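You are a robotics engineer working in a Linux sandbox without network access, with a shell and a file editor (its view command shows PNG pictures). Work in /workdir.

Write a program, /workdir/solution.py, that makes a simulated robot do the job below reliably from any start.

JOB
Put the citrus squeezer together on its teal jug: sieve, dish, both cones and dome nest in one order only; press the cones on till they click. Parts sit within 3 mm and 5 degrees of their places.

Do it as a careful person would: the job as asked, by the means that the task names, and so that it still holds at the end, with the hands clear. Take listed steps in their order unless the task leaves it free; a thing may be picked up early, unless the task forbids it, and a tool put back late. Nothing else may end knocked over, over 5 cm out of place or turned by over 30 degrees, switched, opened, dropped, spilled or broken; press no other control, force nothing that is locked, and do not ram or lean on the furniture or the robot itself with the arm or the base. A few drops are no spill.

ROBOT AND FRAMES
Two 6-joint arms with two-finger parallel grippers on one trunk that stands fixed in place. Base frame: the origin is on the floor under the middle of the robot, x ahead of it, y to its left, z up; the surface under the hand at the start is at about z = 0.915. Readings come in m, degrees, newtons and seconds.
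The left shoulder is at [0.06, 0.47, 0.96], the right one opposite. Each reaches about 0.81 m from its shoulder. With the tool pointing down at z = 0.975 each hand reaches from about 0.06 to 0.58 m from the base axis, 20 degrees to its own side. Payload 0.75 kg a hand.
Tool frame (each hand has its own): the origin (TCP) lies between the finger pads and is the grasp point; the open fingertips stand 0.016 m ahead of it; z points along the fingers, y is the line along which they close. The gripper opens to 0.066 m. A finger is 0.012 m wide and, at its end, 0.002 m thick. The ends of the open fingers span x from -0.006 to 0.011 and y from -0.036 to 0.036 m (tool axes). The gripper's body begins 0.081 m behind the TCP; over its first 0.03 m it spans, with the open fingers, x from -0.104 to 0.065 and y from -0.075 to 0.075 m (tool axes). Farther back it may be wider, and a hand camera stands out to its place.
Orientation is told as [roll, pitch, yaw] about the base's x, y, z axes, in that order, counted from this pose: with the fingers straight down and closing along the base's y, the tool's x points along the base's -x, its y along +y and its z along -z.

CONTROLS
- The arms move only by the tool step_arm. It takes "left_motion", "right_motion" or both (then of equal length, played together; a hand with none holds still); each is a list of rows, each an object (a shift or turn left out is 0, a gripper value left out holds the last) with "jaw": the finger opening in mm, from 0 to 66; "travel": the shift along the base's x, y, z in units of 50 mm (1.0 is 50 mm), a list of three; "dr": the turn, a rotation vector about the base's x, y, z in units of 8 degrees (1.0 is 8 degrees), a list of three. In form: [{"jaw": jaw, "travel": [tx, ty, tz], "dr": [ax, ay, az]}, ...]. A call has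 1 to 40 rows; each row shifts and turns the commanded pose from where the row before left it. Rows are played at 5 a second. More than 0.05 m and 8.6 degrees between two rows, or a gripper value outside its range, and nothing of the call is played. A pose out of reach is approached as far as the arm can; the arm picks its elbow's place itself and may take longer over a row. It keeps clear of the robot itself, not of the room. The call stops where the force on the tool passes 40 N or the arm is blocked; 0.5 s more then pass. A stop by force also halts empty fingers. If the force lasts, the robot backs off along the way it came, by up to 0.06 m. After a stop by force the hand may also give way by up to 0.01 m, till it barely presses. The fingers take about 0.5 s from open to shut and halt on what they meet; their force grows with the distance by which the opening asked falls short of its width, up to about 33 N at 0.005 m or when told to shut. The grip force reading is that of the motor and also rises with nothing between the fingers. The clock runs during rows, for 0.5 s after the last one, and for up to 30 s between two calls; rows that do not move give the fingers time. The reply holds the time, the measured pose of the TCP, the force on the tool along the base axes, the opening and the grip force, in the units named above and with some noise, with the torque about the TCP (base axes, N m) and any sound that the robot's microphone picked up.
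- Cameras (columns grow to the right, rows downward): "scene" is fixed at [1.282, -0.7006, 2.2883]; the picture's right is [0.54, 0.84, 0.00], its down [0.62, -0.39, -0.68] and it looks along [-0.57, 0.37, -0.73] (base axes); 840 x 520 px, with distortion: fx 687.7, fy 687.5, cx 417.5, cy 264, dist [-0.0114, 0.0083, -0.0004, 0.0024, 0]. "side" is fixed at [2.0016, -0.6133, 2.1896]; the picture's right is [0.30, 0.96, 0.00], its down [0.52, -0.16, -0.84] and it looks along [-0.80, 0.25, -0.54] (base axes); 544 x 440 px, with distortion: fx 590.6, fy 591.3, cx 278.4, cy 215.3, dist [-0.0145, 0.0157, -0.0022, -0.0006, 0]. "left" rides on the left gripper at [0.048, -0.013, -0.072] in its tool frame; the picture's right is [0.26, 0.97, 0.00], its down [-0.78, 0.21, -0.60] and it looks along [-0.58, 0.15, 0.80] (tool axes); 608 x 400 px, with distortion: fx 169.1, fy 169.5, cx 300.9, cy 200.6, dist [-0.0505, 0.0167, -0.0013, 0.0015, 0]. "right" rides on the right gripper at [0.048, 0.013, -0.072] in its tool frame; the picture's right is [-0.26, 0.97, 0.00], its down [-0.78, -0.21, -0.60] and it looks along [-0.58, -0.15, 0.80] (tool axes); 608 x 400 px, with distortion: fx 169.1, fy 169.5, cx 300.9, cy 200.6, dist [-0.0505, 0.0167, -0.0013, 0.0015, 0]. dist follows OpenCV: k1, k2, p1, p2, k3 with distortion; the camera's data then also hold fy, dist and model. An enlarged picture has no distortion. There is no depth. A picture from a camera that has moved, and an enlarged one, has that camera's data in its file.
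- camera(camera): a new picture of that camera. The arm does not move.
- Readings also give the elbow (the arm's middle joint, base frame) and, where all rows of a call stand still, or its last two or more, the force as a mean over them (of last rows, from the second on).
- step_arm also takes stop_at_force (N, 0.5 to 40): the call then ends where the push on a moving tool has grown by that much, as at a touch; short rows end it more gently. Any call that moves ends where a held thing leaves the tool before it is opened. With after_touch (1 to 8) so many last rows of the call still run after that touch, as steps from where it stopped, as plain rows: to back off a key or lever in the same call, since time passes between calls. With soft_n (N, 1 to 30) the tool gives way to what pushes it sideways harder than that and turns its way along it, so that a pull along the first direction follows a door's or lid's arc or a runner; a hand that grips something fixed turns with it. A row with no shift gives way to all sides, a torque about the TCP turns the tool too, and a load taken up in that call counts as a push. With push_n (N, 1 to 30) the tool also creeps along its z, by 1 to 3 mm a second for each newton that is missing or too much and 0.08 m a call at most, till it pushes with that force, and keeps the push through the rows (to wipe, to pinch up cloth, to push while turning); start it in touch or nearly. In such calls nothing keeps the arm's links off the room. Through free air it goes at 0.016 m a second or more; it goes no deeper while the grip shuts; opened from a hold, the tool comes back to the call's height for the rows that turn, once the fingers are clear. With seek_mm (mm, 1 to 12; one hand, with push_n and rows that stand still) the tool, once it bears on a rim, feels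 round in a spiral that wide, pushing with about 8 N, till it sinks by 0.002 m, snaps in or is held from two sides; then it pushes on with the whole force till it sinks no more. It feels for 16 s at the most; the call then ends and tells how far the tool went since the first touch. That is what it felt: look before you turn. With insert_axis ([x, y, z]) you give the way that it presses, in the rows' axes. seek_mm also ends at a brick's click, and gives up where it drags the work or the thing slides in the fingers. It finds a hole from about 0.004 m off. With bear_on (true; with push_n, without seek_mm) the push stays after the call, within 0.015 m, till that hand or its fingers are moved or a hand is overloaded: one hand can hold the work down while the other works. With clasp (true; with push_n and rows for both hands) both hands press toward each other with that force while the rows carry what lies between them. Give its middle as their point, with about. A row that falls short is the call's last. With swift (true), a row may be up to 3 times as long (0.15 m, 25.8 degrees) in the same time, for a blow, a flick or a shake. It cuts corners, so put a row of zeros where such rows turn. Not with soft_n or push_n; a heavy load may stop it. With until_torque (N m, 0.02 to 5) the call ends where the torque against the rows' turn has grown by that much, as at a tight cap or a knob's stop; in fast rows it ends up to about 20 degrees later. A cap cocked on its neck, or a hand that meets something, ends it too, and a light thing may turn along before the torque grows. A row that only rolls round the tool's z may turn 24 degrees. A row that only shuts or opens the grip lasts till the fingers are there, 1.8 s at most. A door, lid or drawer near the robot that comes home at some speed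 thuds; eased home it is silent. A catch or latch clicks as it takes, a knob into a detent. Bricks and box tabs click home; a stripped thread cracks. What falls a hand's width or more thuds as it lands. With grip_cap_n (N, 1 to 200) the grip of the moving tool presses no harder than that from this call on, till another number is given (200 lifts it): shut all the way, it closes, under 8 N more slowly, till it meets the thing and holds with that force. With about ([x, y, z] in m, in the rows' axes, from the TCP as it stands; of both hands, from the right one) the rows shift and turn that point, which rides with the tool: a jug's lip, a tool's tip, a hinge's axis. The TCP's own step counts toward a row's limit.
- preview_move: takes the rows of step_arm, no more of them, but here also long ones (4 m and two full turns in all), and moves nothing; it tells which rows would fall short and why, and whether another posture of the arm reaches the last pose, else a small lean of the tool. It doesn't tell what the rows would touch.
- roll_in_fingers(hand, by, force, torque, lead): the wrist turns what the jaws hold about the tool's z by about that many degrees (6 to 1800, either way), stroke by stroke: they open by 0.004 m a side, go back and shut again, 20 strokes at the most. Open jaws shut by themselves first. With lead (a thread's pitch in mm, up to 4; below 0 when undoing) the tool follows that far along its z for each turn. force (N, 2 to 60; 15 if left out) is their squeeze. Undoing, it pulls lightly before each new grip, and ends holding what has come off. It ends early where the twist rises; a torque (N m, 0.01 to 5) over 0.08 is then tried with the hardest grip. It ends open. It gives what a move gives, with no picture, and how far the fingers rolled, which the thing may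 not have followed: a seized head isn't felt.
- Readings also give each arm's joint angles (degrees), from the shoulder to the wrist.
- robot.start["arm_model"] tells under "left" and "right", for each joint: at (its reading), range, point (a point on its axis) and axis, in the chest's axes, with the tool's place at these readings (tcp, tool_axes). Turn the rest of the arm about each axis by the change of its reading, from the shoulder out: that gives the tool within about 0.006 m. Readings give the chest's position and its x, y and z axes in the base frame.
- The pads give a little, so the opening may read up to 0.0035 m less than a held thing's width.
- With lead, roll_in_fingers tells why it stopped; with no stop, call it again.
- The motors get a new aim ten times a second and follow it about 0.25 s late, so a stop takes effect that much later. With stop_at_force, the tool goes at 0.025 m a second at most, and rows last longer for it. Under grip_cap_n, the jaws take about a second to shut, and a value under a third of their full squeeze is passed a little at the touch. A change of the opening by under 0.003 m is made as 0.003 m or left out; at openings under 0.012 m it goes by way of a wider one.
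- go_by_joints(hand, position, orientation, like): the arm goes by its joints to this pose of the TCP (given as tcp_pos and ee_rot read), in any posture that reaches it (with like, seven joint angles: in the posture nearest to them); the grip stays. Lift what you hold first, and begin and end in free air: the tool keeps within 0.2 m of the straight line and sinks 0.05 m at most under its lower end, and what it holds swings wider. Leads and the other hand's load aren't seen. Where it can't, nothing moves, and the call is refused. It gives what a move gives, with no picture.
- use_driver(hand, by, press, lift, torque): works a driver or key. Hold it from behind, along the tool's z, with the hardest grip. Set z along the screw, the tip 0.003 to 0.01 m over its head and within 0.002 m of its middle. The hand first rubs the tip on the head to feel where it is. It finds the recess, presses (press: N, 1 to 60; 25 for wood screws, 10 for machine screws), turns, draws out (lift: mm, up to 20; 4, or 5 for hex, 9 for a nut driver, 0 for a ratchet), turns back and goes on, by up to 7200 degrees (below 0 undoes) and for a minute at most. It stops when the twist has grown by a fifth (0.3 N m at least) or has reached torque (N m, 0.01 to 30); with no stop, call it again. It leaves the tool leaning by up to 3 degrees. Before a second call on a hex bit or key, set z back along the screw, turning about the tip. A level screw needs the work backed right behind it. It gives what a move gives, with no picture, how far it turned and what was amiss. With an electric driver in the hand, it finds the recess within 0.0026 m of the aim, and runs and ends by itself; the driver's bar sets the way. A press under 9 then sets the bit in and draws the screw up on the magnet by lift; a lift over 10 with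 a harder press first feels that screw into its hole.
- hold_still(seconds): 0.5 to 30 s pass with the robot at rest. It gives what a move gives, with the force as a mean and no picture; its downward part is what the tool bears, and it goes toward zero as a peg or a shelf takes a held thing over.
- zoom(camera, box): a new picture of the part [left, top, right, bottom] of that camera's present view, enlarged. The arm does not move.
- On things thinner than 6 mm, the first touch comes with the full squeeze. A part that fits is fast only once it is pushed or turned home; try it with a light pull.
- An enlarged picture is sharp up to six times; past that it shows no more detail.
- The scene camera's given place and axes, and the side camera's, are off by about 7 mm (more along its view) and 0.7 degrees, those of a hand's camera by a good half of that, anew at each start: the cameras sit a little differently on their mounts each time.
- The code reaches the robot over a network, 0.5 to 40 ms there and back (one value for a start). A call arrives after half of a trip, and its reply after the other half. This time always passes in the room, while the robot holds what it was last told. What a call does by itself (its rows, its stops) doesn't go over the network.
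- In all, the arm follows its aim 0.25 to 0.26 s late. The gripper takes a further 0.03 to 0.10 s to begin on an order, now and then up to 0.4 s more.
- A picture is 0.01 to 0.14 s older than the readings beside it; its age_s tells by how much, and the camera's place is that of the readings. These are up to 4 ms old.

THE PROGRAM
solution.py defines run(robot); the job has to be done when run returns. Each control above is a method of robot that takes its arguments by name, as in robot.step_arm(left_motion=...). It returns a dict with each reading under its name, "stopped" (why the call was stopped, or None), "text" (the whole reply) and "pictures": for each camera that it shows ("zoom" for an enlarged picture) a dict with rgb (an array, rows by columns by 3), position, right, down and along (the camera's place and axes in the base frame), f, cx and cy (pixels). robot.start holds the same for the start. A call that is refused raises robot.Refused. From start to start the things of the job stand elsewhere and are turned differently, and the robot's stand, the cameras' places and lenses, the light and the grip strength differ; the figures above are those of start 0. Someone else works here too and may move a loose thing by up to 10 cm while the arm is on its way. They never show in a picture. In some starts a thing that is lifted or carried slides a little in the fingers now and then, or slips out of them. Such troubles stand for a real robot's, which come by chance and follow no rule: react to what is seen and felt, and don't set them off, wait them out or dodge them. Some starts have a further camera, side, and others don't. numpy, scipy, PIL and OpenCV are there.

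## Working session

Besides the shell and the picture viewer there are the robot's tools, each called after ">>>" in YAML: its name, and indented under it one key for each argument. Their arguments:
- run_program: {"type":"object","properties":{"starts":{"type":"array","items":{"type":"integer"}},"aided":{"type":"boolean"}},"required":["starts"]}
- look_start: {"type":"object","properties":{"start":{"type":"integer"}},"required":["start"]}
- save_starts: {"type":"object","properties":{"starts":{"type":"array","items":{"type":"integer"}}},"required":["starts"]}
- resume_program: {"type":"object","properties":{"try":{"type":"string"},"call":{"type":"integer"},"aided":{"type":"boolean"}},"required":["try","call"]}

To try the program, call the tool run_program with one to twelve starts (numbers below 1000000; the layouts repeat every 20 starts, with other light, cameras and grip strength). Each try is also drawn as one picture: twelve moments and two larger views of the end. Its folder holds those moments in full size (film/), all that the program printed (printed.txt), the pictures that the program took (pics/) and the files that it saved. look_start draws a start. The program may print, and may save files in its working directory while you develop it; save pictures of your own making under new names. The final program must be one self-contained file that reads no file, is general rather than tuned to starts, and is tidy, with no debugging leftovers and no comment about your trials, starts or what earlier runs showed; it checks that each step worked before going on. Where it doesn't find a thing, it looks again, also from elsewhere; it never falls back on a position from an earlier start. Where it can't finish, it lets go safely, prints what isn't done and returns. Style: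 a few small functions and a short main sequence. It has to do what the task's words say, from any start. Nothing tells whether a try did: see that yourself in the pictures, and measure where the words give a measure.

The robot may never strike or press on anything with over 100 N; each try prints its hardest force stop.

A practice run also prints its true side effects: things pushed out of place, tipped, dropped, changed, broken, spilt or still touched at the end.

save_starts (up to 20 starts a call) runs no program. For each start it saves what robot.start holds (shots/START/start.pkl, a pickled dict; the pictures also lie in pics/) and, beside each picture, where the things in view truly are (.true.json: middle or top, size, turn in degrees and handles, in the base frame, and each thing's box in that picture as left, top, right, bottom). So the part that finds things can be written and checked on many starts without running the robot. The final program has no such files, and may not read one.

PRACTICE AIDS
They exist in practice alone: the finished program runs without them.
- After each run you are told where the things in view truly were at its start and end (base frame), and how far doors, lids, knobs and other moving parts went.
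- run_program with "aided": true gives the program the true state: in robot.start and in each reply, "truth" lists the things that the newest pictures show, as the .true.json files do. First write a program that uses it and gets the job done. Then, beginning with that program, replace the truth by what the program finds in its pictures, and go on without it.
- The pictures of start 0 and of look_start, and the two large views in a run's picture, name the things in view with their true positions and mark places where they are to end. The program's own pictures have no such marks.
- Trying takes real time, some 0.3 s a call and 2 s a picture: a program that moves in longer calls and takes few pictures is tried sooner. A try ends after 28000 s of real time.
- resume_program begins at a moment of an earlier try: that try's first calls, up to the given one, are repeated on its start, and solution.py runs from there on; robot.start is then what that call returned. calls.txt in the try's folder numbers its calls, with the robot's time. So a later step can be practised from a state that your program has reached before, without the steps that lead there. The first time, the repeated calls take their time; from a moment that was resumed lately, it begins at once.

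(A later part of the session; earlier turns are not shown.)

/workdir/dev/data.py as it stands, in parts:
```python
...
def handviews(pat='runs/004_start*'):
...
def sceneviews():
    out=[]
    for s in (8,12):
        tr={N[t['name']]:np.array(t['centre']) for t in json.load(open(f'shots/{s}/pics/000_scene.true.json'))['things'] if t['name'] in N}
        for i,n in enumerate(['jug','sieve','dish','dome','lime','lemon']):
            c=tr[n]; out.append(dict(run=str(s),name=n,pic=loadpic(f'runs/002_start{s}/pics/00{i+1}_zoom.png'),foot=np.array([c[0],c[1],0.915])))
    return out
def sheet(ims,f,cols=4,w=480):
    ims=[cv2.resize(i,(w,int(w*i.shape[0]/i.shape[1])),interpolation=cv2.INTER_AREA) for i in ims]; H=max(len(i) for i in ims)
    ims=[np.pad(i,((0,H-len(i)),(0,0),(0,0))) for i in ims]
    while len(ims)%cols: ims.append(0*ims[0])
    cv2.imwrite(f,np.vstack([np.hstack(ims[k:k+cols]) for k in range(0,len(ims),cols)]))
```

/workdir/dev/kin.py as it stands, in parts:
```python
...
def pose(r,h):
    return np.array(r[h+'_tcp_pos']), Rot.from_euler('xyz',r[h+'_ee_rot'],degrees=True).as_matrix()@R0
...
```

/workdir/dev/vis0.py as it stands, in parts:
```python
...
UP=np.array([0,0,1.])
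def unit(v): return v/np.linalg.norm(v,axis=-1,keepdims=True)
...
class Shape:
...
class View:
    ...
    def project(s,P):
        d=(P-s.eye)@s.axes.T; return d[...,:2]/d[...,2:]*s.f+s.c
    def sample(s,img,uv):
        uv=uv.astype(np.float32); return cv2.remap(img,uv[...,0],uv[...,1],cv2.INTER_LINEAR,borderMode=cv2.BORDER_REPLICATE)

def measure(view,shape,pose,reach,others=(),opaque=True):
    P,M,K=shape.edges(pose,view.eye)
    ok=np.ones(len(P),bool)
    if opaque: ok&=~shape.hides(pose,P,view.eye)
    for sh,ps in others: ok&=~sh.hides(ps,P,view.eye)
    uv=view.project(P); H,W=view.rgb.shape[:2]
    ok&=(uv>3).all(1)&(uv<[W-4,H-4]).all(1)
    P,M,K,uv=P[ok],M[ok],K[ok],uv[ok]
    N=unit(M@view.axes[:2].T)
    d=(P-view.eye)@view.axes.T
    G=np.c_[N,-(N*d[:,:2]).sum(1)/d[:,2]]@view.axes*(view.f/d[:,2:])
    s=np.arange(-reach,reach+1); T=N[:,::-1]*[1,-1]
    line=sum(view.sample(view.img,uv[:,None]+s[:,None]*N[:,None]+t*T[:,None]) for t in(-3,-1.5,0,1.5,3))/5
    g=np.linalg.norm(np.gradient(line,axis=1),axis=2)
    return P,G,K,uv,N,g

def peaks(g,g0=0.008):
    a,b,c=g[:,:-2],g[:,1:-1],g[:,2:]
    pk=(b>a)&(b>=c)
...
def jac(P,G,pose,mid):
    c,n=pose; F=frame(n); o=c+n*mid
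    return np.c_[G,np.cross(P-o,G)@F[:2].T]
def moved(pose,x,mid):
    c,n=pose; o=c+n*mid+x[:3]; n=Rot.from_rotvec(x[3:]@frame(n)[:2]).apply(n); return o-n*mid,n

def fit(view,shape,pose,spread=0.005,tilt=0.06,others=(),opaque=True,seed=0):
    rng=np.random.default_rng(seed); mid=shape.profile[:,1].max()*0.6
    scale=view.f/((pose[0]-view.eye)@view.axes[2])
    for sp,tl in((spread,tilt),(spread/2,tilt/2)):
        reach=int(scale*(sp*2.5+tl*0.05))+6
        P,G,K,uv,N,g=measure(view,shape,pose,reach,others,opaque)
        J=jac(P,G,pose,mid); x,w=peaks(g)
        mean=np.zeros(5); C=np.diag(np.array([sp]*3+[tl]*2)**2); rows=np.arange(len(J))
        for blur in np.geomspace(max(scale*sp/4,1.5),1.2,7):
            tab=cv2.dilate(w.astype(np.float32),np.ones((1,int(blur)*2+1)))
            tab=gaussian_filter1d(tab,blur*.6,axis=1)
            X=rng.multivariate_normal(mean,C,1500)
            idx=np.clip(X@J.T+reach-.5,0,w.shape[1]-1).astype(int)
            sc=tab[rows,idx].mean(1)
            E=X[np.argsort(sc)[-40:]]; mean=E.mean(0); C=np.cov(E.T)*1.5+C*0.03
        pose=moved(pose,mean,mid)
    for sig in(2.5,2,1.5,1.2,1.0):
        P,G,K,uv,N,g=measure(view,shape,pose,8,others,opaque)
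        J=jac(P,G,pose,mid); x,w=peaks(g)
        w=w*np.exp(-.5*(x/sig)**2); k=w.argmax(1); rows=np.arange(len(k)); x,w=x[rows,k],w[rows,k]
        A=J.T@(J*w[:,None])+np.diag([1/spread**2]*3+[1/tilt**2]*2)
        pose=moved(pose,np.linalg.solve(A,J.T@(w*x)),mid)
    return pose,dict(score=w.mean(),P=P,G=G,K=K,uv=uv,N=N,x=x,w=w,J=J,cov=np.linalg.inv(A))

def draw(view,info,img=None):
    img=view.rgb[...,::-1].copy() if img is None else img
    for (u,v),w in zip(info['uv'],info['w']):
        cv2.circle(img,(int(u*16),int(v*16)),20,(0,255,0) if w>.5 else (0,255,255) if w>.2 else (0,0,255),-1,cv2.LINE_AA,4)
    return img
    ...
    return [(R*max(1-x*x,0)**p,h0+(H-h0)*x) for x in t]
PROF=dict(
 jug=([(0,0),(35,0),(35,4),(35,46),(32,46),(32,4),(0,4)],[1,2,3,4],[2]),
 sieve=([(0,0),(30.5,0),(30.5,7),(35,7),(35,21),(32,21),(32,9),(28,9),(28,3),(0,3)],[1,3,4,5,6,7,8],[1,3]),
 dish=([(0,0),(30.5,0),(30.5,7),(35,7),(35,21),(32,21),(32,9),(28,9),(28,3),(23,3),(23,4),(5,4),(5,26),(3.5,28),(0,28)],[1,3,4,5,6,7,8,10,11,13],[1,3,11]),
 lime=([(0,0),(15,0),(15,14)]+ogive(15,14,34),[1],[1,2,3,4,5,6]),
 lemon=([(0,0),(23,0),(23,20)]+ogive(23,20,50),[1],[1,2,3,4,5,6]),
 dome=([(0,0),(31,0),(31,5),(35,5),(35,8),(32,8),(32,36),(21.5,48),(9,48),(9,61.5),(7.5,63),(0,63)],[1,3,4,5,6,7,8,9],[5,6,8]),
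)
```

View /workdir/dev/a.png

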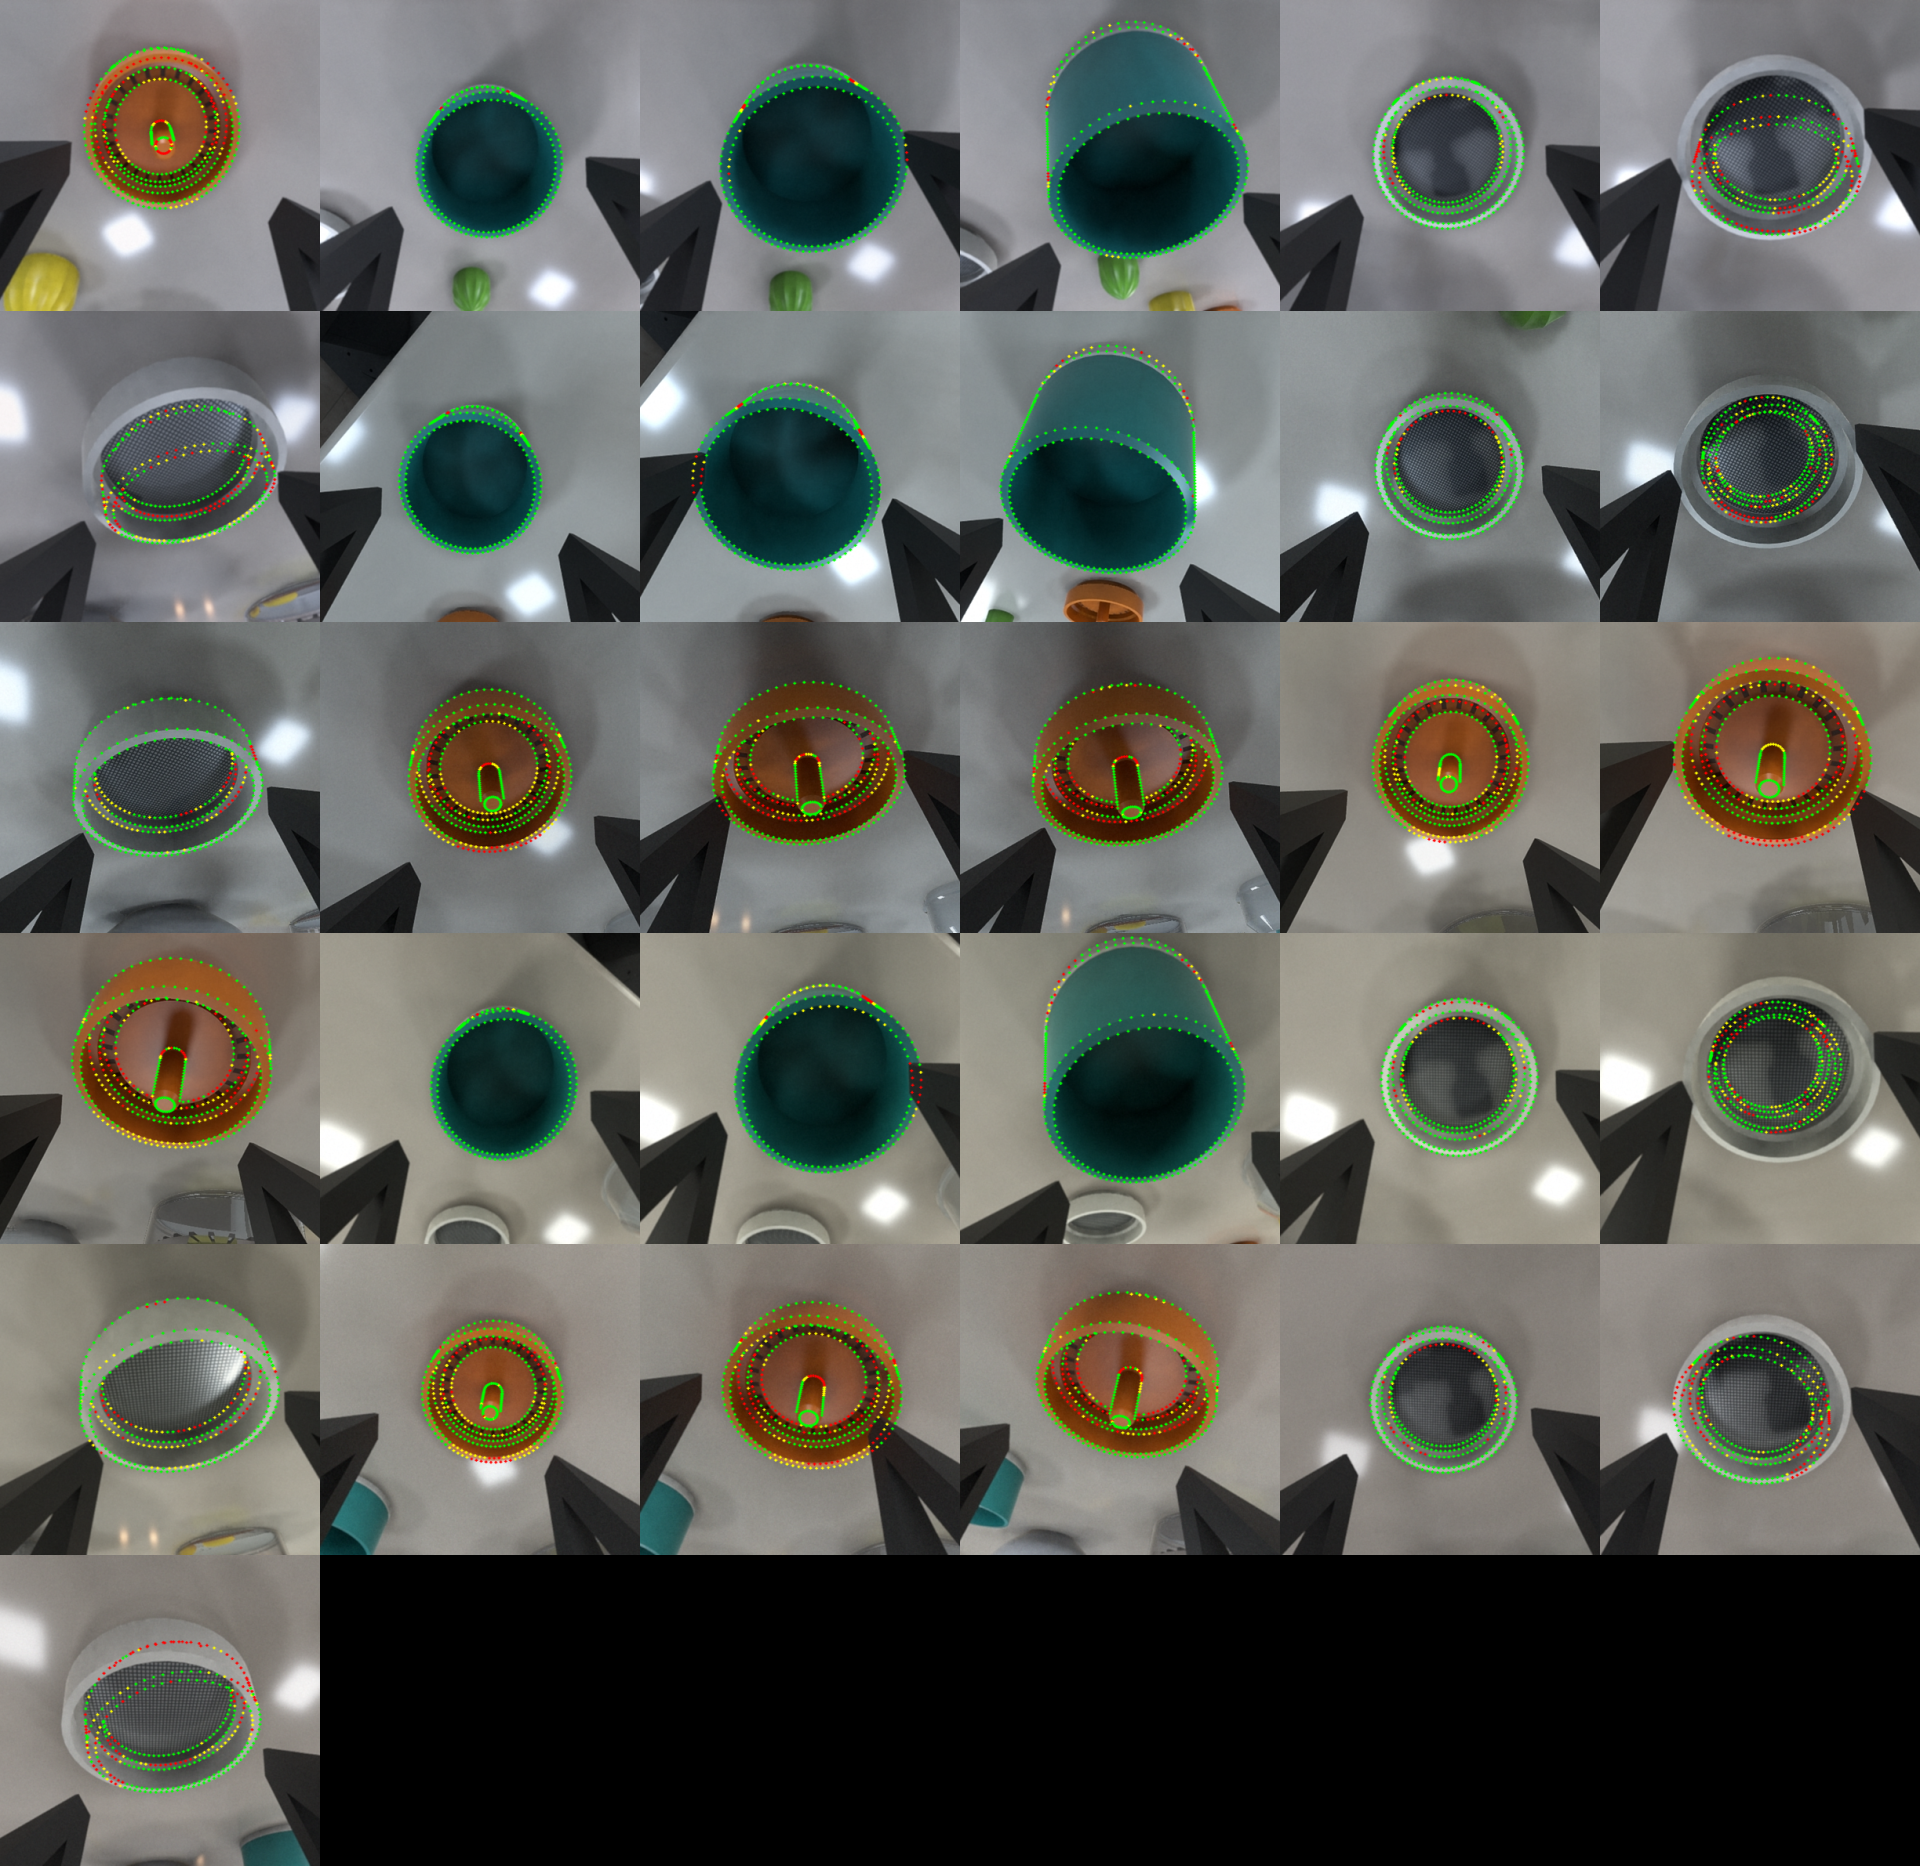

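```bash
cd /workdir; python3 - <<'E'
s=open('dev/vis0.py').read()
s=s.replace("""    line=sum(view.sample(view.img,uv[:,None]+s[:,None]*N[:,None]+t*T[:,None]) for t in(-3,-1.5,0,1.5,3))/5
    g=np.linalg.norm(np.gradient(line,axis=1),axis=2)
    return P,G,K,uv,N,g

def peaks(g,g0=0.008):
""","""    line=np.array([view.sample(view.img,uv[:,None]+s[:,None]*N[:,None]+t*T[:,None]) for t in(-4,-2,0,2,4)])
    g=np.linalg.norm(np.gradient(line.mean(0),axis=1),axis=2)
    cl=gaussian_filter1d((np.diff(line,axis=0)**2).sum(3).mean(0)/4,1.5,axis=1)
    return P,G,K,uv,N,(g,0.005**2+3*cl)

def peaks(gg):
    g,g0=gg; g0=np.sqrt(g0[:,1:-1])
""")
open('dev/vis0.py','w').write(s)
E
cat > dev/bundle.py <<'E'
import sys,time; sys.path.insert(0,'dev')
from vis0 import *; from data import *
np.set_printoptions(precision=2,suppress=True,linewidth=200)
name=sys.argv[1]
prof,rings,walls=PROF[name]; prof=np.array(prof,float)
# parameters: groups of (vertex,coord) that move together
GROUPS=dict(
 jug=[[(1,0)],[(2,0)],[(2,1)],[(4,0),(5,0)]],
 sieve=[[(1,0),(2,0)],[(2,1),(3,1)],[(5,0),(6,0)],[(6,1),(7,1)],[(7,0),(8,0)],[(8,1),(9,1)]],
 dish=[[(1,0),(2,0)],[(2,1),(3,1)],[(4,1),(5,1)],[(5,0),(6,0)],[(6,1),(7,1)],[(7,0),(8,0)],[(8,1),(9,1)],[(9,0),(10,0)],[(10,1),(11,1)],[(11,0),(12,0)],[(12,1)],[(13,0)]],
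 dome=[[(1,0),(2,0)],[(2,1),(3,1)],[(4,1),(5,1)],[(5,0),(6,0)],[(6,1)],[(7,0)],[(7,1),(8,1)],[(8,0),(9,0)],[(9,1)]],
 lime=[[(k,0)] for k in range(2,8)],lemon=[[(k,0)] for k in range(2,8)])[name]
views=[v for v in handviews()+sceneviews() if v['name']==name]
S=Shape(prof,rings,walls); op=True
for v in views:
    v['V']=View(v['pic']); hand='hand' in v
    ds=[[0,0,0],[.006,0,.006],[0,0.006,.006],[0,-.006,.006],[-.008,0,0]] if hand else [[a,b,0] for a in(-.02,-.01,0,.01,.02) for b in(-.02,-.01,0,.01,.02)]
    v['pose'],v['info']=max((fit(v['V'],S,(v['foot']+d,UP),0.006,0.05 if hand else 0.005,seed=i) for i,d in enumerate(ds)),key=lambda r:r[1]['score'])
thr=np.median([v['info']['score'] for v in views])*0.7
for it in range(12):
    S=Shape(prof,rings,walls); A=np.eye(len(GROUPS))/0.002**2; b=np.zeros(len(GROUPS)); mid=prof[:,1].max()*.0006
    for v in views:
        if v['info']['score']<thr: continue
        V=v['V']; pose=v['pose']; c,n=pose
        P,G,K,uv,N,g=measure(V,S,pose,12); J=jac(P,G,pose,mid); x,w=peaks(g)
        sig=max(1.2,3.5-it*.35); w=w*np.exp(-.5*(x/sig)**2); k=w.argmax(1); rows=np.arange(len(k)); x,w=x[rows,k],w[rows,k]
        rad=unit((P-c)-np.outer((P-c)@n,n)); D=[(G*rad).sum(1),G@n]
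        B=np.array([sum(np.maximum(0,1-abs(K-kk))*D[co] for kk,co in grp) for grp in GROUPS]).T
        pr=np.diag([1/.01**2]*3+[1/(.05 if 'hand' in v else .001)**2]*2)
        H=J.T@(J*w[:,None])+pr; JB=J.T@(B*w[:,None]); Hi=np.linalg.inv(H)
        A+=B.T@(B*w[:,None])-JB.T@Hi@JB; b+=B.T@(w*x)-JB.T@Hi@(J.T@(w*x))
        v['t']=(Hi,JB,J.T@(w*x)); v['info']=dict(score=w.mean(),uv=uv,w=w)
    d=np.linalg.solve(A,b)
    for v in views:
        if 't' in v: Hi,JB,r=v.pop('t'); v['pose']=moved(v['pose'],Hi@(r-JB@d),mid)
    for grp,dd in zip(GROUPS,d):
        for kk,co in grp: prof[kk,co]+=dd*1000
print(name,[tuple(np.round(p,1).tolist()) for p in prof]); print('sd',np.sqrt(np.diag(np.linalg.inv(A)))*1000)
for v in views:
    c,n=v['pose']; print(v['run'][-7:],v.get('hand'),(c-v['foot'])*1000,np.degrees(n[:2]),'%.2f'%v['info']['score'])
sheet([draw(v['V'],v['info'])[:,100:-100] for v in views],f'dev/b_{name}.png',5,400)
E
for n in jug sieve dish dome lime lemon; do python3 dev/bundle.py $n; done
```

```text
jug [(0.0, 0.0), (35.1, 0.0), (35.0, 4.5), (35.0, 46.0), (32.3, 46.0), (32.3, 4.0), (0.0, 4.0)]
sd [0.04 0.03 0.08 0.01]
start10 right [ 0.45  1.61 -1.23] [-3.13  0.89] 0.93
start10 right [-1.13  2.41 -0.72] [-2.93  0.9 ] 0.86
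start10 right [-3.34  4.15  0.77] [-2.4   0.97] 0.84
start12 left [ 1.24 -7.64 -0.96] [-1.8   1.01] 0.94
start12 left [-0.02 -6.65 -0.47] [-1.74  0.38] 0.83
start12 left [-1.96 -7.44  2.17] [-0.92  0.95] 0.87
_start5 right [-10.55   7.16  -4.44] [ 0.23 -1.83] 0.94
_start5 right [-10.23   5.69  -3.96] [ 0.19 -1.61] 0.84
_start5 right [-6.56  4.2  -4.48] [-0.5 -0.3] 0.84
8 None [-4.12 13.3  -7.17] [-0.04 -0.6 ] 0.84
12 None [-11.01   7.9  -19.22] [-0.07  0.38] 0.79
sieve [(0.0, 0.0), (30.6, 0.0), (30.6, 7.0), (35.0, 7.0), (35.0, 21.0), (32.1, 21.0), (32.1, 9.9), (28.4, 9.9), (28.4, 3.8), (0.0, 3.8)]
sd [0.05 0.04 0.01 0.03 0.02 0.05]
start10 right [-1.69  1.24 -0.24] [-2.6   1.78] 0.88
start10 right [-3.39  2.65 -0.13] [-2.33  1.74] 0.81
start10 right [-4.7   4.81  0.85] [-2.09  1.55] 0.77
start12 right [ 0.35  2.72 -0.7 ] [ 0.07 -1.11] 0.90
start12 right [ 1.14  1.77 -0.65] [ 0.18 -0.97] 0.78
start12 right [2.48 1.6  1.16] [-0.04 -0.95] 0.82
_start5 right [-8.57  5.34 -2.76] [ 0.29 -1.4 ] 0.86
_start5 right [-8.02  3.54 -2.76] [ 0.44 -1.05] 0.78
_start5 right [-6.19  2.49 -3.59] [-0.57 -0.25] 0.77
_start8 right [-1.74  1.03  0.62] [ 1.97 -1.29] 0.86
_start8 right [-0.56  0.58  0.69] [ 1.94 -1.35] 0.80
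_start8 right [ 0.03 -0.04  0.7 ] [ 2.62 -2.66] 0.78
8 None [-4.98  9.32 -4.08] [-0.02 -0.43] 0.83
12 None [ -7.54   2.83 -14.79] [-0.08  0.41] 0.79
dish [(0.0, 0.0), (30.0, 0.0), (30.0, 6.7), (35.0, 6.7), (35.0, 20.8), (32.3, 20.8), (32.3, 9.7), (28.6, 9.7), (28.6, 4.4), (23.1, 4.4), (23.1, 6.0), (4.8, 6.0), (4.8, 26.0), (3.5, 28.0), (0.0, 28.0)]
sd [0.08 0.05 0.04 0.01 0.05 0.02 0.07 0.02 0.05 0.02 2.   0.02]
start10 left [-14.31   6.34   9.8 ] [4.23 3.98] 0.79
start12 right [ 0.43  3.27 -0.44] [ 0.2  -0.91] 0.82
start12 right [ 0.45  2.2  -0.21] [ 0.24 -0.97] 0.78
start12 right [1.13 2.2  0.55] [ 0.15 -0.92] 0.79
_start5 left [-1.6   5.46 -4.46] [ 0.24 -1.19] 0.83
_start5 left [-1.3   4.89 -4.51] [ 0.4  -1.32] 0.81
_start5 left [-0.79  3.26 -6.39] [ 0.36 -1.48] 0.82
_start8 left [ 2.72  4.98 -7.39] [ 1.96 -4.02] 0.79
_start8 left [ 3.44  2.46 -7.9 ] [ 1.84 -3.91] 0.75
_start8 left [ 3.79 -0.86 -9.74] [ 1.89 -3.65] 0.78
8 None [-5.41 12.04 -4.65] [-0.01 -0.38] 0.82
12 None [ -9.77   6.48 -17.79] [-0.13  0.48] 0.78
dome [(0.0, 0.0), (35.0, 0.0), (35.0, 0.1), (35.0, 0.1), (35.0, 3.3), (31.9, 3.3), (31.9, 28.0), (21.4, 41.4), (8.6, 41.4), (8.6, 54.0), (7.5, 63.0), (0.0, 63.0)]
sd [0.03 0.11 0.1  0.02 0.11 0.03 0.11 0.02 0.13]
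start10 left [-14.02  11.14  19.01] [5.02 2.27] 0.72
start10 left [-11.8   11.79  18.91] [5.15 2.45] 0.72
start10 left [-8.59 13.15  1.81] [4.45 1.43] 0.41
start12 left [ 3.48 -5.15  7.71] [-1.92 -0.08] 0.74
start12 left [ 1.9  -5.    7.37] [-1.94 -0.13] 0.74
start12 left [ 0.93 -6.48  9.4 ] [-1.52  0.52] 0.66
_start5 right [-10.78   3.78   2.84] [ 0.62 -1.29] 0.77
_start5 right [-10.6    2.84   3.09] [ 0.67 -1.35] 0.79
_start5 right [-6.89  2.51  2.13] [-0.62 -0.52] 0.70
_start8 right [-3.25 -0.46  8.48] [ 2.12 -0.68] 0.70
_start8 right [-1.23 -0.6   8.55] [ 2.13 -0.68] 0.76
_start8 right [-2.51  0.34  8.41] [ 3.46 -1.65] 0.66
8 None [-5.77  9.56  2.96] [ 0.09 -0.1 ] 0.65
12 None [-19.11  24.55 -26.38] [0.8  0.02] 0.40
lemon [(0.0, 0.0), (23.0, 0.0), (22.5, 20.0), (22.1, 25.0), (20.6, 30.0), (18.1, 35.0), (14.7, 40.0), (10.0, 45.0), (0.0, 50.0)]
sd [0.07 0.08 0.11 0.13 0.14 0.17]
start10 right [-4.07  4.51 -0.18] [-4.2 -1.5] 0.81
start10 right [-6.24  5.3  -0.04] [-3.06  0.72] 0.89
start10 right [-5.83  5.13 -0.17] [-3.01  0.79] 0.86
start12 left [ 4.69 -3.89 -1.97] [-3.79 -0.64] 0.92
start12 left [  7.93  -8.13 -10.96] [-18.15  13.28] 0.52
start12 left [ 2.54 -5.96  2.07] [-4.17  0.74] 0.81
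_start5 left [-1.46  7.4  -4.18] [-2.6   0.39] 0.92
_start5 left [-0.68  6.28 -5.4 ] [-0.91 -0.44] 0.89
_start5 left [ 0.08  4.57 -6.75] [-2.34  0.27] 0.83
_start8 left [ 2.85 10.74 -8.67] [ 1.38 -3.91] 0.94
_start8 left [ 3.51  7.86 -9.35] [ 0.72 -3.47] 0.85
_start8 left [  4.36   2.73 -10.71] [ 0.93 -3.23] 0.87
8 None [-6.1   4.88 -1.59] [-0.2 -1.8] 0.59
12 None [-20.78  28.26 -29.3 ] [0.09 0.17] 0.67Traceback (most recent call last):
  File "/workdir/dev/bundle.py", line 25, in <module>
    P,G,K,uv,N,g=measure(V,S,pose,12); J=jac(P,G,pose,mid); x,w=peaks(g)
                 ~~~~~~~^^^^^^^^^^^^^
  File "/workdir/dev/vis0.py", line 59, in measure
    line=np.array([view.sample(view.img,uv[:,None]+s[:,None]*N[:,None]+t*T[:,None]) for t in(-4,-2,0,2,4)])
                   ~~~~~~~~~~~^^^^^^^^^^^^^^^^^^^^^^^^^^^^^^^^^^^^^^^^^^^^^^^^^^^^^
  File "/workdir/dev/vis0.py", line 45, in sample
    uv=uv.astype(np.float32); return cv2.remap(img,uv[...,0],uv[...,1],cv2.INTER_LINEAR,borderMode=cv2.BORDER_REPLICATE)
                                     ~~~~~~~~~^^^^^^^^^^^^^^^^^^^^^^^^^^^^^^^^^^^^^^^^^^^^^^^^^^^^^^^^^^^^^^^^^^^^^^^^^^
cv2.error: OpenCV(4.12.0) /io/opencv/modules/imgproc/src/imgwarp.cpp:1703: error: (-215:Assertion failed) !_map1.empty() in function 'remap'
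```

```bash
cd /workdir; python3 - <<'E'
s=open('dev/vis0.py').read()
i=s.index('PROF=dict(')
s=s[:i]+'''PROF=dict(
 jug=([(0,0),(35.1,0),(35,4.5),(35,46),(32.2,46),(32.2,4),(0,4)],[1,2,3,4],[2]),
 sieve=([(0,0),(30.6,0),(30.6,7),(35,7),(35,21),(32.2,21),(32.2,10),(28.4,10),(28.4,4),(0,4)],[1,3,4,5,6,7,8],[1,3]),
 dish=([(0,0),(30.6,0),(30.6,7),(35,7),(35,21),(32.2,21),(32.2,10),(28.5,10),(28.5,4.5),(23,4.5),(23,6),(4.9,6),(4.9,26),(3.5,28),(0,28)],[1,3,4,5,6,7,8,10,11,13],[1,3,11]),
 lime=([(0,0),(15,0),(14.7,14),(14.2,18),(13,22),(11,26),(8,30),(4.5,32.5),(0,34)],[1],[1,2,3,4,5,6]),
 lemon=([(0,0),(23,0),(22.5,20),(22.1,25),(20.6,30),(18.1,35),(14.7,40),(10,45),(0,50)],[1],[1,2,3,4,5,6]),
 dome=([(0,0),(30.6,0),(30.6,7),(35,7),(35,10),(32,10),(32,35),(21.5,48.5),(8.7,48.5),(8.7,61.5),(7.5,63),(0,63)],[1,3,4,5,6,7,8,9],[5,6,8]),
)
'''
s=s.replace("    for sp,tl in((spread,tilt),(spread/2,tilt/2)):","    try: return _fit(view,shape,pose,spread,tilt,others,opaque,rng,mid,scale)\n    except cv2.error: return pose,dict(score=0)\ndef _fit(view,shape,pose,spread,tilt,others,opaque,rng,mid,scale):\n    for sp,tl in((spread,tilt),(spread/2,tilt/2)):")
open('dev/vis0.py','w').write(s)
s=open('dev/bundle.py').read()
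s=s.replace(",[(8,0),(9,0)],[(9,1)]]",",[(8,0),(9,0)]]")
s=s.replace("for b in(-.02,-.01,0,.01,.02)]","for b in(-.02,-.01,0,.01,.02)]\n    if not hand: ds=[np.array([-.005,.011,-.005] if v['run']=='8' else [-.01,.007,-.018])+d for d in ([0,0,0],[0,0,.004],[.004,0,0])]\n    else: ds=[np.array(d)+OFF.get((v['run'][-2:],v['hand']),0) for d in ds+[[0,0,-.005]]]")
s=s.replace("views=[","OFF={('10','left'):np.array([-.014,.008,.009]),('t5','right'):np.array([-.009,.004,-.004]),('t8','left'):np.array([.003,.004,-.008]),('12','left'):np.array([.0,-.006,0])}\nviews=[")
open('dev/bundle.py','w').write(s)
E
for n in dome lime lemon; do python3 dev/bundle.py $n; done
```

```text
dome [(0.0, 0.0), (30.6, 0.0), (30.6, 7.0), (35.0, 7.0), (35.0, 10.3), (31.9, 10.3), (31.9, 35.0), (21.4, 48.4), (8.6, 48.4), (8.6, 61.5), (7.5, 63.0), (0.0, 63.0)]
sd [0.1  0.11 0.1  0.02 0.06 0.02 0.06 0.01]
start10 left [-14.65  10.87  12.16] [5.   2.29] 0.71
start10 left [-12.46  11.52  12.08] [5.14 2.46] 0.69
start10 left [-12.51  13.95   5.47] [5.51 3.27] 0.65
start12 left [ 3.65 -5.12  0.9 ] [-1.93 -0.06] 0.74
start12 left [ 2.12 -4.99  0.48] [-1.96 -0.1 ] 0.74
start12 left [ 1.19 -6.57  2.45] [-1.73  0.61] 0.66
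_start5 right [-10.87   3.93  -4.05] [ 0.6  -1.35] 0.76
_start5 right [-10.71   3.    -3.81] [ 0.68 -1.39] 0.78
_start5 right [-6.75  2.67 -4.88] [-0.76 -0.74] 0.69
_start8 right [-3.5  -0.37  1.58] [ 2.04 -0.76] 0.69
_start8 right [-1.52 -0.55  1.67] [ 2.14 -0.65] 0.75
_start8 right [-2.83  0.61  1.38] [ 3.28 -1.77] 0.64
8 None [-5.76  9.56 -3.81] [ 0.04 -0.42] 0.66
12 None [ -9.83   8.87 -20.23] [-0.15  0.43] 0.45
lime [(0.0, 0.0), (15.0, 0.0), (14.8, 14.0), (14.7, 18.0), (12.8, 22.0), (11.1, 26.0), (7.4, 30.0), (4.3, 32.5), (0.0, 34.0)]
sd [0.06 0.09 0.12 0.12 0.21 0.44]
start10 right [-0.72  3.42 -7.17] [-6.99  0.68] 0.88
start10 right [-2.52  3.85 -4.32] [-6.19  0.49] 0.82
start10 right [-3.54  5.99 -1.59] [-2.01  1.76] 0.91
start12 right [  2.74   6.28 -13.7 ] [-2.82 -1.65] 0.87
start12 right [ 1.87  4.64 -7.74] [ 0.56 -0.37] 0.83
start12 right [ 3.72  3.95 -2.15] [-0.43 -0.87] 0.81
_start5 left [-2.13  5.82 -7.39] [ 1.31 -3.17] 0.94
_start5 left [-1.67  5.   -6.56] [-1.4  -0.87] 0.91
_start5 left [-0.05  2.5  -8.65] [ 1.01 -2.07] 0.90
_start8 right [-2.4   1.87 -3.36] [ 0.51 -0.37] 0.82
_start8 right [-1.08  1.39 -2.31] [ 1.65 -0.89] 0.87
_start8 right [-0.5   2.21 -1.57] [ 2.61 -2.  ] 0.91
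8 None [ -6.29  26.07 -26.59] [0.21 0.44] 0.91
12 None [-21.38  19.83 -25.89] [-0.3   0.13] 0.90
lemon [(0.0, 0.0), (23.0, 0.0), (22.5, 20.0), (21.9, 25.0), (20.3, 30.0), (17.9, 35.0), (14.4, 40.0), (9.5, 45.0), (0.0, 50.0)]
sd [0.07 0.09 0.1  0.11 0.13 0.18]
start10 right [-4.18  4.46  0.2 ] [-4.23 -1.82] 0.81
start10 right [-6.39  5.16  0.38] [-3.18  0.83] 0.87
start10 right [-5.94  5.03  0.25] [-3.35  0.75] 0.84
start12 left [ 5.68 -4.25 -7.48] [-10.19   1.62] 0.98
start12 left [ 3.45 -4.24 -1.02] [-3.14 -0.03] 0.88
start12 left [ 2.35 -5.92  2.41] [-3.67  0.79] 0.82
_start5 left [-1.35  7.35 -5.75] [-2.8   0.75] 0.89
_start5 left [-0.76  6.32 -4.63] [-0.62 -0.34] 0.83
_start5 left [-0.02  4.63 -6.55] [-1.99  0.18] 0.89
_start8 left [ 2.98 10.7  -9.15] [-0.6  -3.23] 0.90
_start8 left [ 3.47  7.87 -8.96] [ 0.58 -3.26] 0.87
_start8 left [  4.19   2.88 -10.36] [ 1.37 -3.73] 0.87
8 None [-5.94 11.86 -3.75] [-0.13 -1.74] 0.84
12 None [-20.38  27.44 -28.06] [ 1.39 -1.97] 0.66
```

View /workdir/dev/b_dome.png

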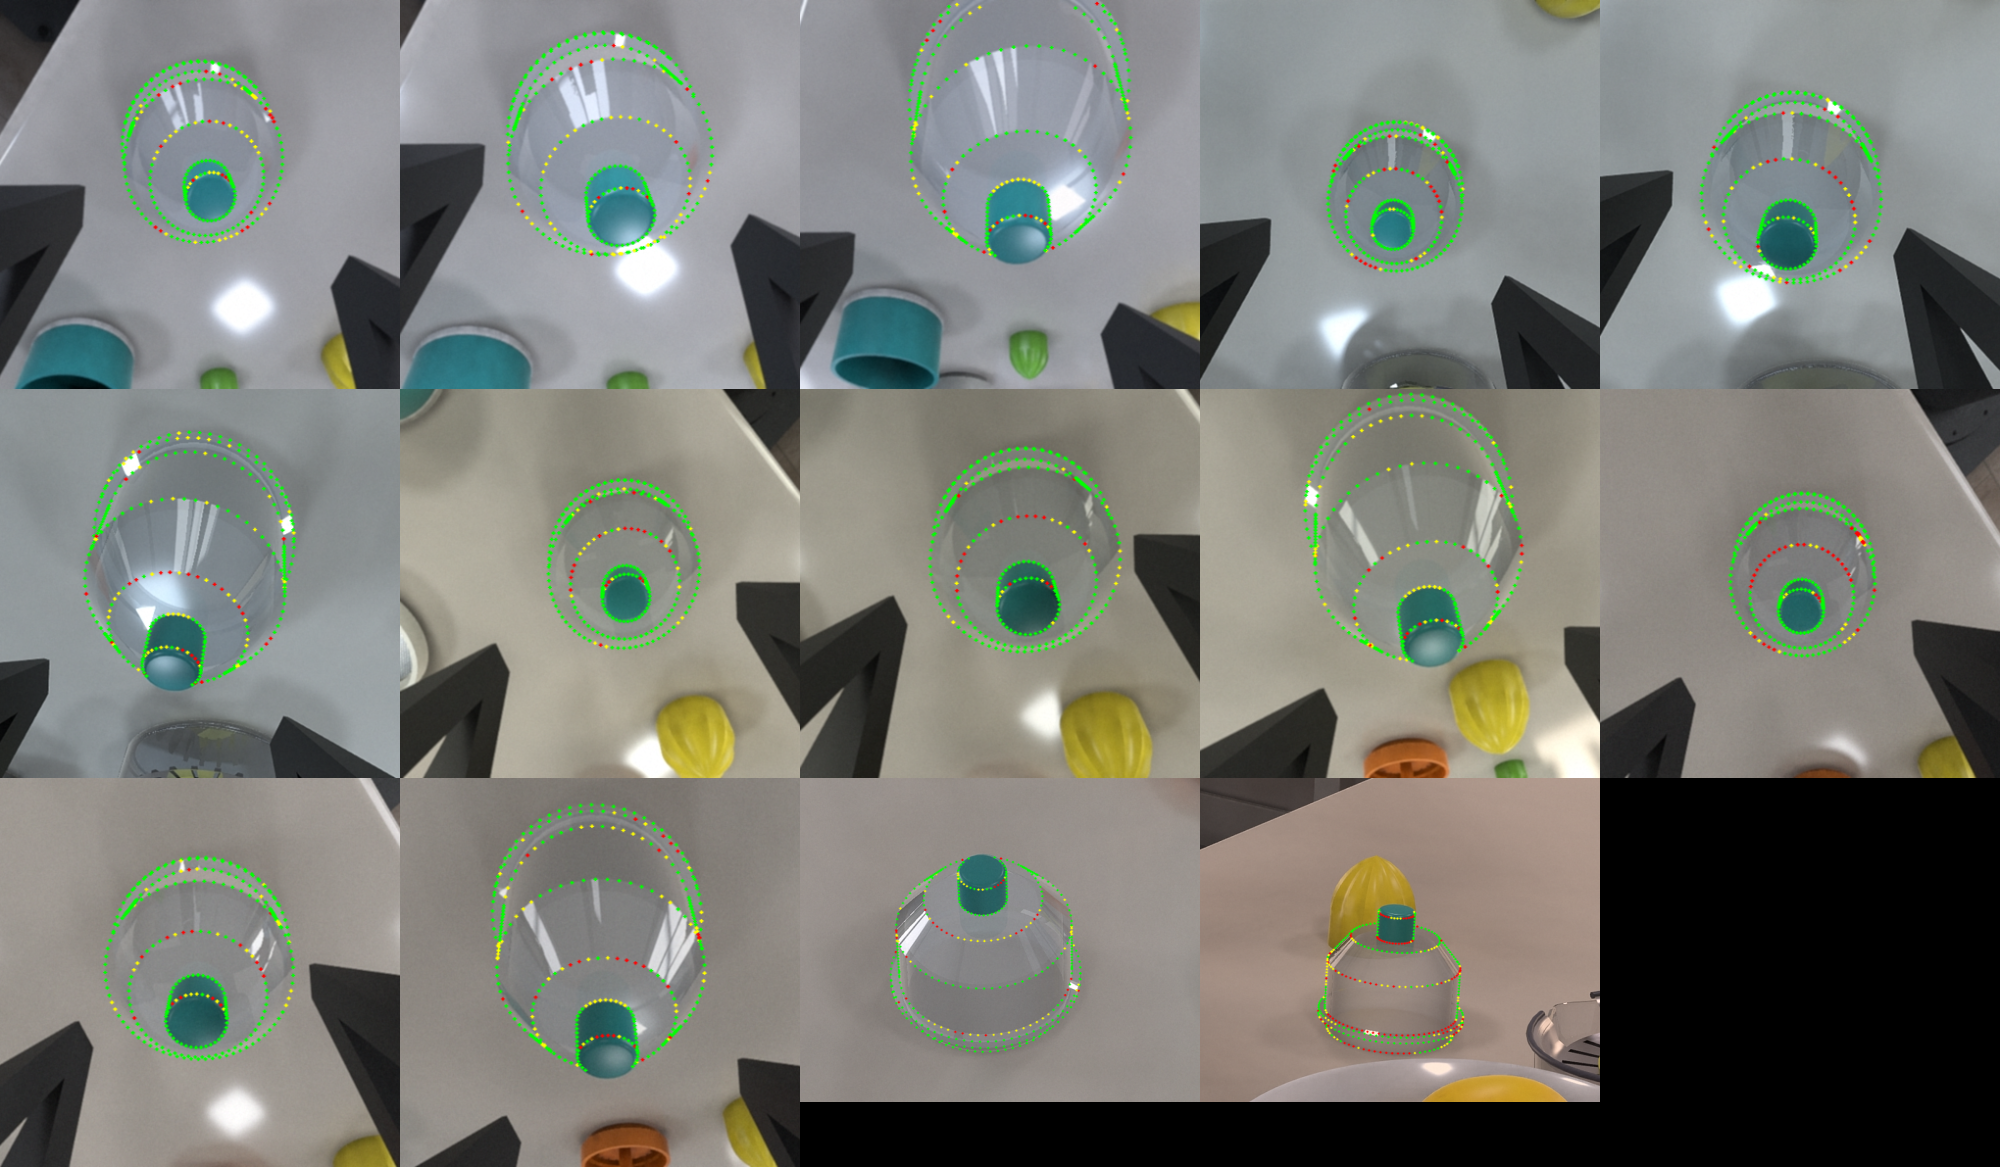

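View /workdir/dev/b_lime.png

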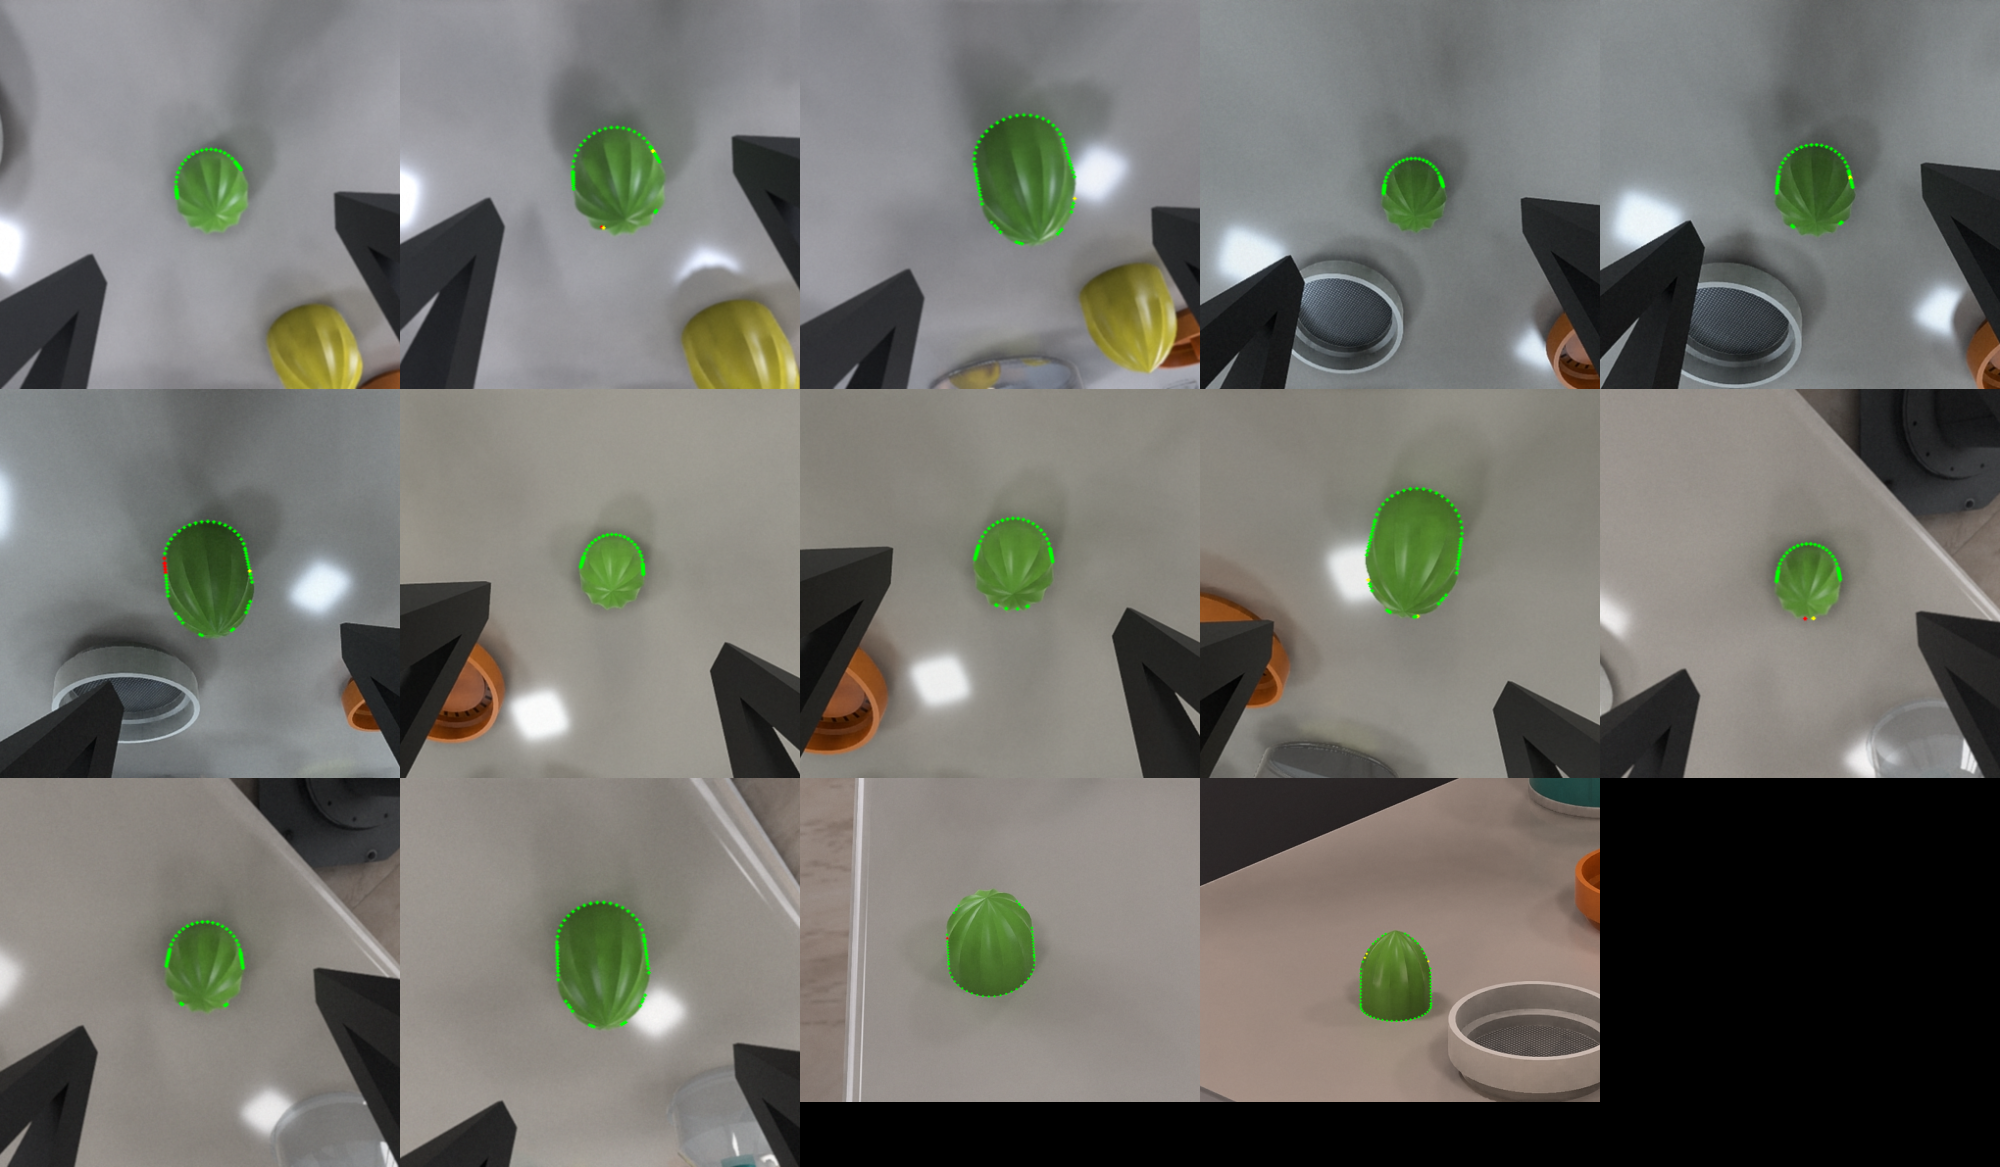

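```bash
cd /workdir; cat > dev/tips.py <<'E'
import sys; sys.path.insert(0,'dev')
from vis0 import *; from data import *; from kin import pose
from scipy.optimize import least_squares
np.set_printoptions(precision=2,suppress=True,linewidth=200)
items=[]
for d in sorted(glob.glob('runs/004_start*')):
    log=pickle.load(open(d+'/log.pkl','rb'))
    for i,(n,k,r) in enumerate(log):
        if n=='note' and k['kind']=='tips':
            items.append(dict(run=d,hand=k['hand'],pic=log[i+1][2]['pictures']['zoom'],reply=log[i-1][2]))
ims=[]
for it in items[:8]:
    h=it['hand']; p,R=pose(it['reply'],h); V=View(it['pic']); w=it['reply'][h+'_gripper_width']
    print(h,w,R.T@(V.eye-p)*1000,(V.axes@R).round(3).ravel())
    im=np.clip(V.rgb[...,::-1].astype(float)*2.2,0,255).astype(np.uint8).copy()
    for sg in(1,-1):
        P=np.array([[x,sg*(w/2+y),.016] for x,y in((-.006,0),(.006,0),(.006,.002),(-.006,.002))])@R.T+p
        cv2.polylines(im,[V.project(P).astype(np.int32)],True,(0,0,255))
    ims.append(im)
sheet([ims[i] for i in (0,1,2,4,5,6)],'dev/a.png',3,608)
E
python3 dev/tips.py
```

```text
left 0.066 [ 48.56 -12.71 -73.43] [ 0.26  0.97  0.   -0.78  0.21 -0.6  -0.58  0.15  0.8 ]
left 0.04 [ 48.59 -12.76 -73.41] [ 0.26  0.97 -0.   -0.78  0.2  -0.6  -0.58  0.15  0.8 ]
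left 0.0161 [ 48.45 -12.56 -73.3 ] [ 0.26  0.97  0.   -0.78  0.2  -0.6  -0.58  0.15  0.8 ]
left 0.066 [ 48.43 -12.48 -73.26] [ 0.26  0.97 -0.   -0.78  0.2  -0.6  -0.58  0.15  0.8 ]
right 0.066 [ 49.13  12.55 -72.45] [-0.26  0.97 -0.   -0.78 -0.21 -0.6  -0.58 -0.15  0.8 ]
right 0.04 [ 49.2   12.35 -72.34] [-0.26  0.97 -0.   -0.78 -0.21 -0.6  -0.58 -0.15  0.8 ]
right 0.0161 [ 49.24  12.63 -72.19] [-0.26  0.97 -0.   -0.78 -0.2  -0.6  -0.58 -0.15  0.8 ]
right 0.066 [ 49.1  12.5 -72.4] [-0.26  0.97 -0.   -0.78 -0.21 -0.6  -0.58 -0.15  0.8 ]
```

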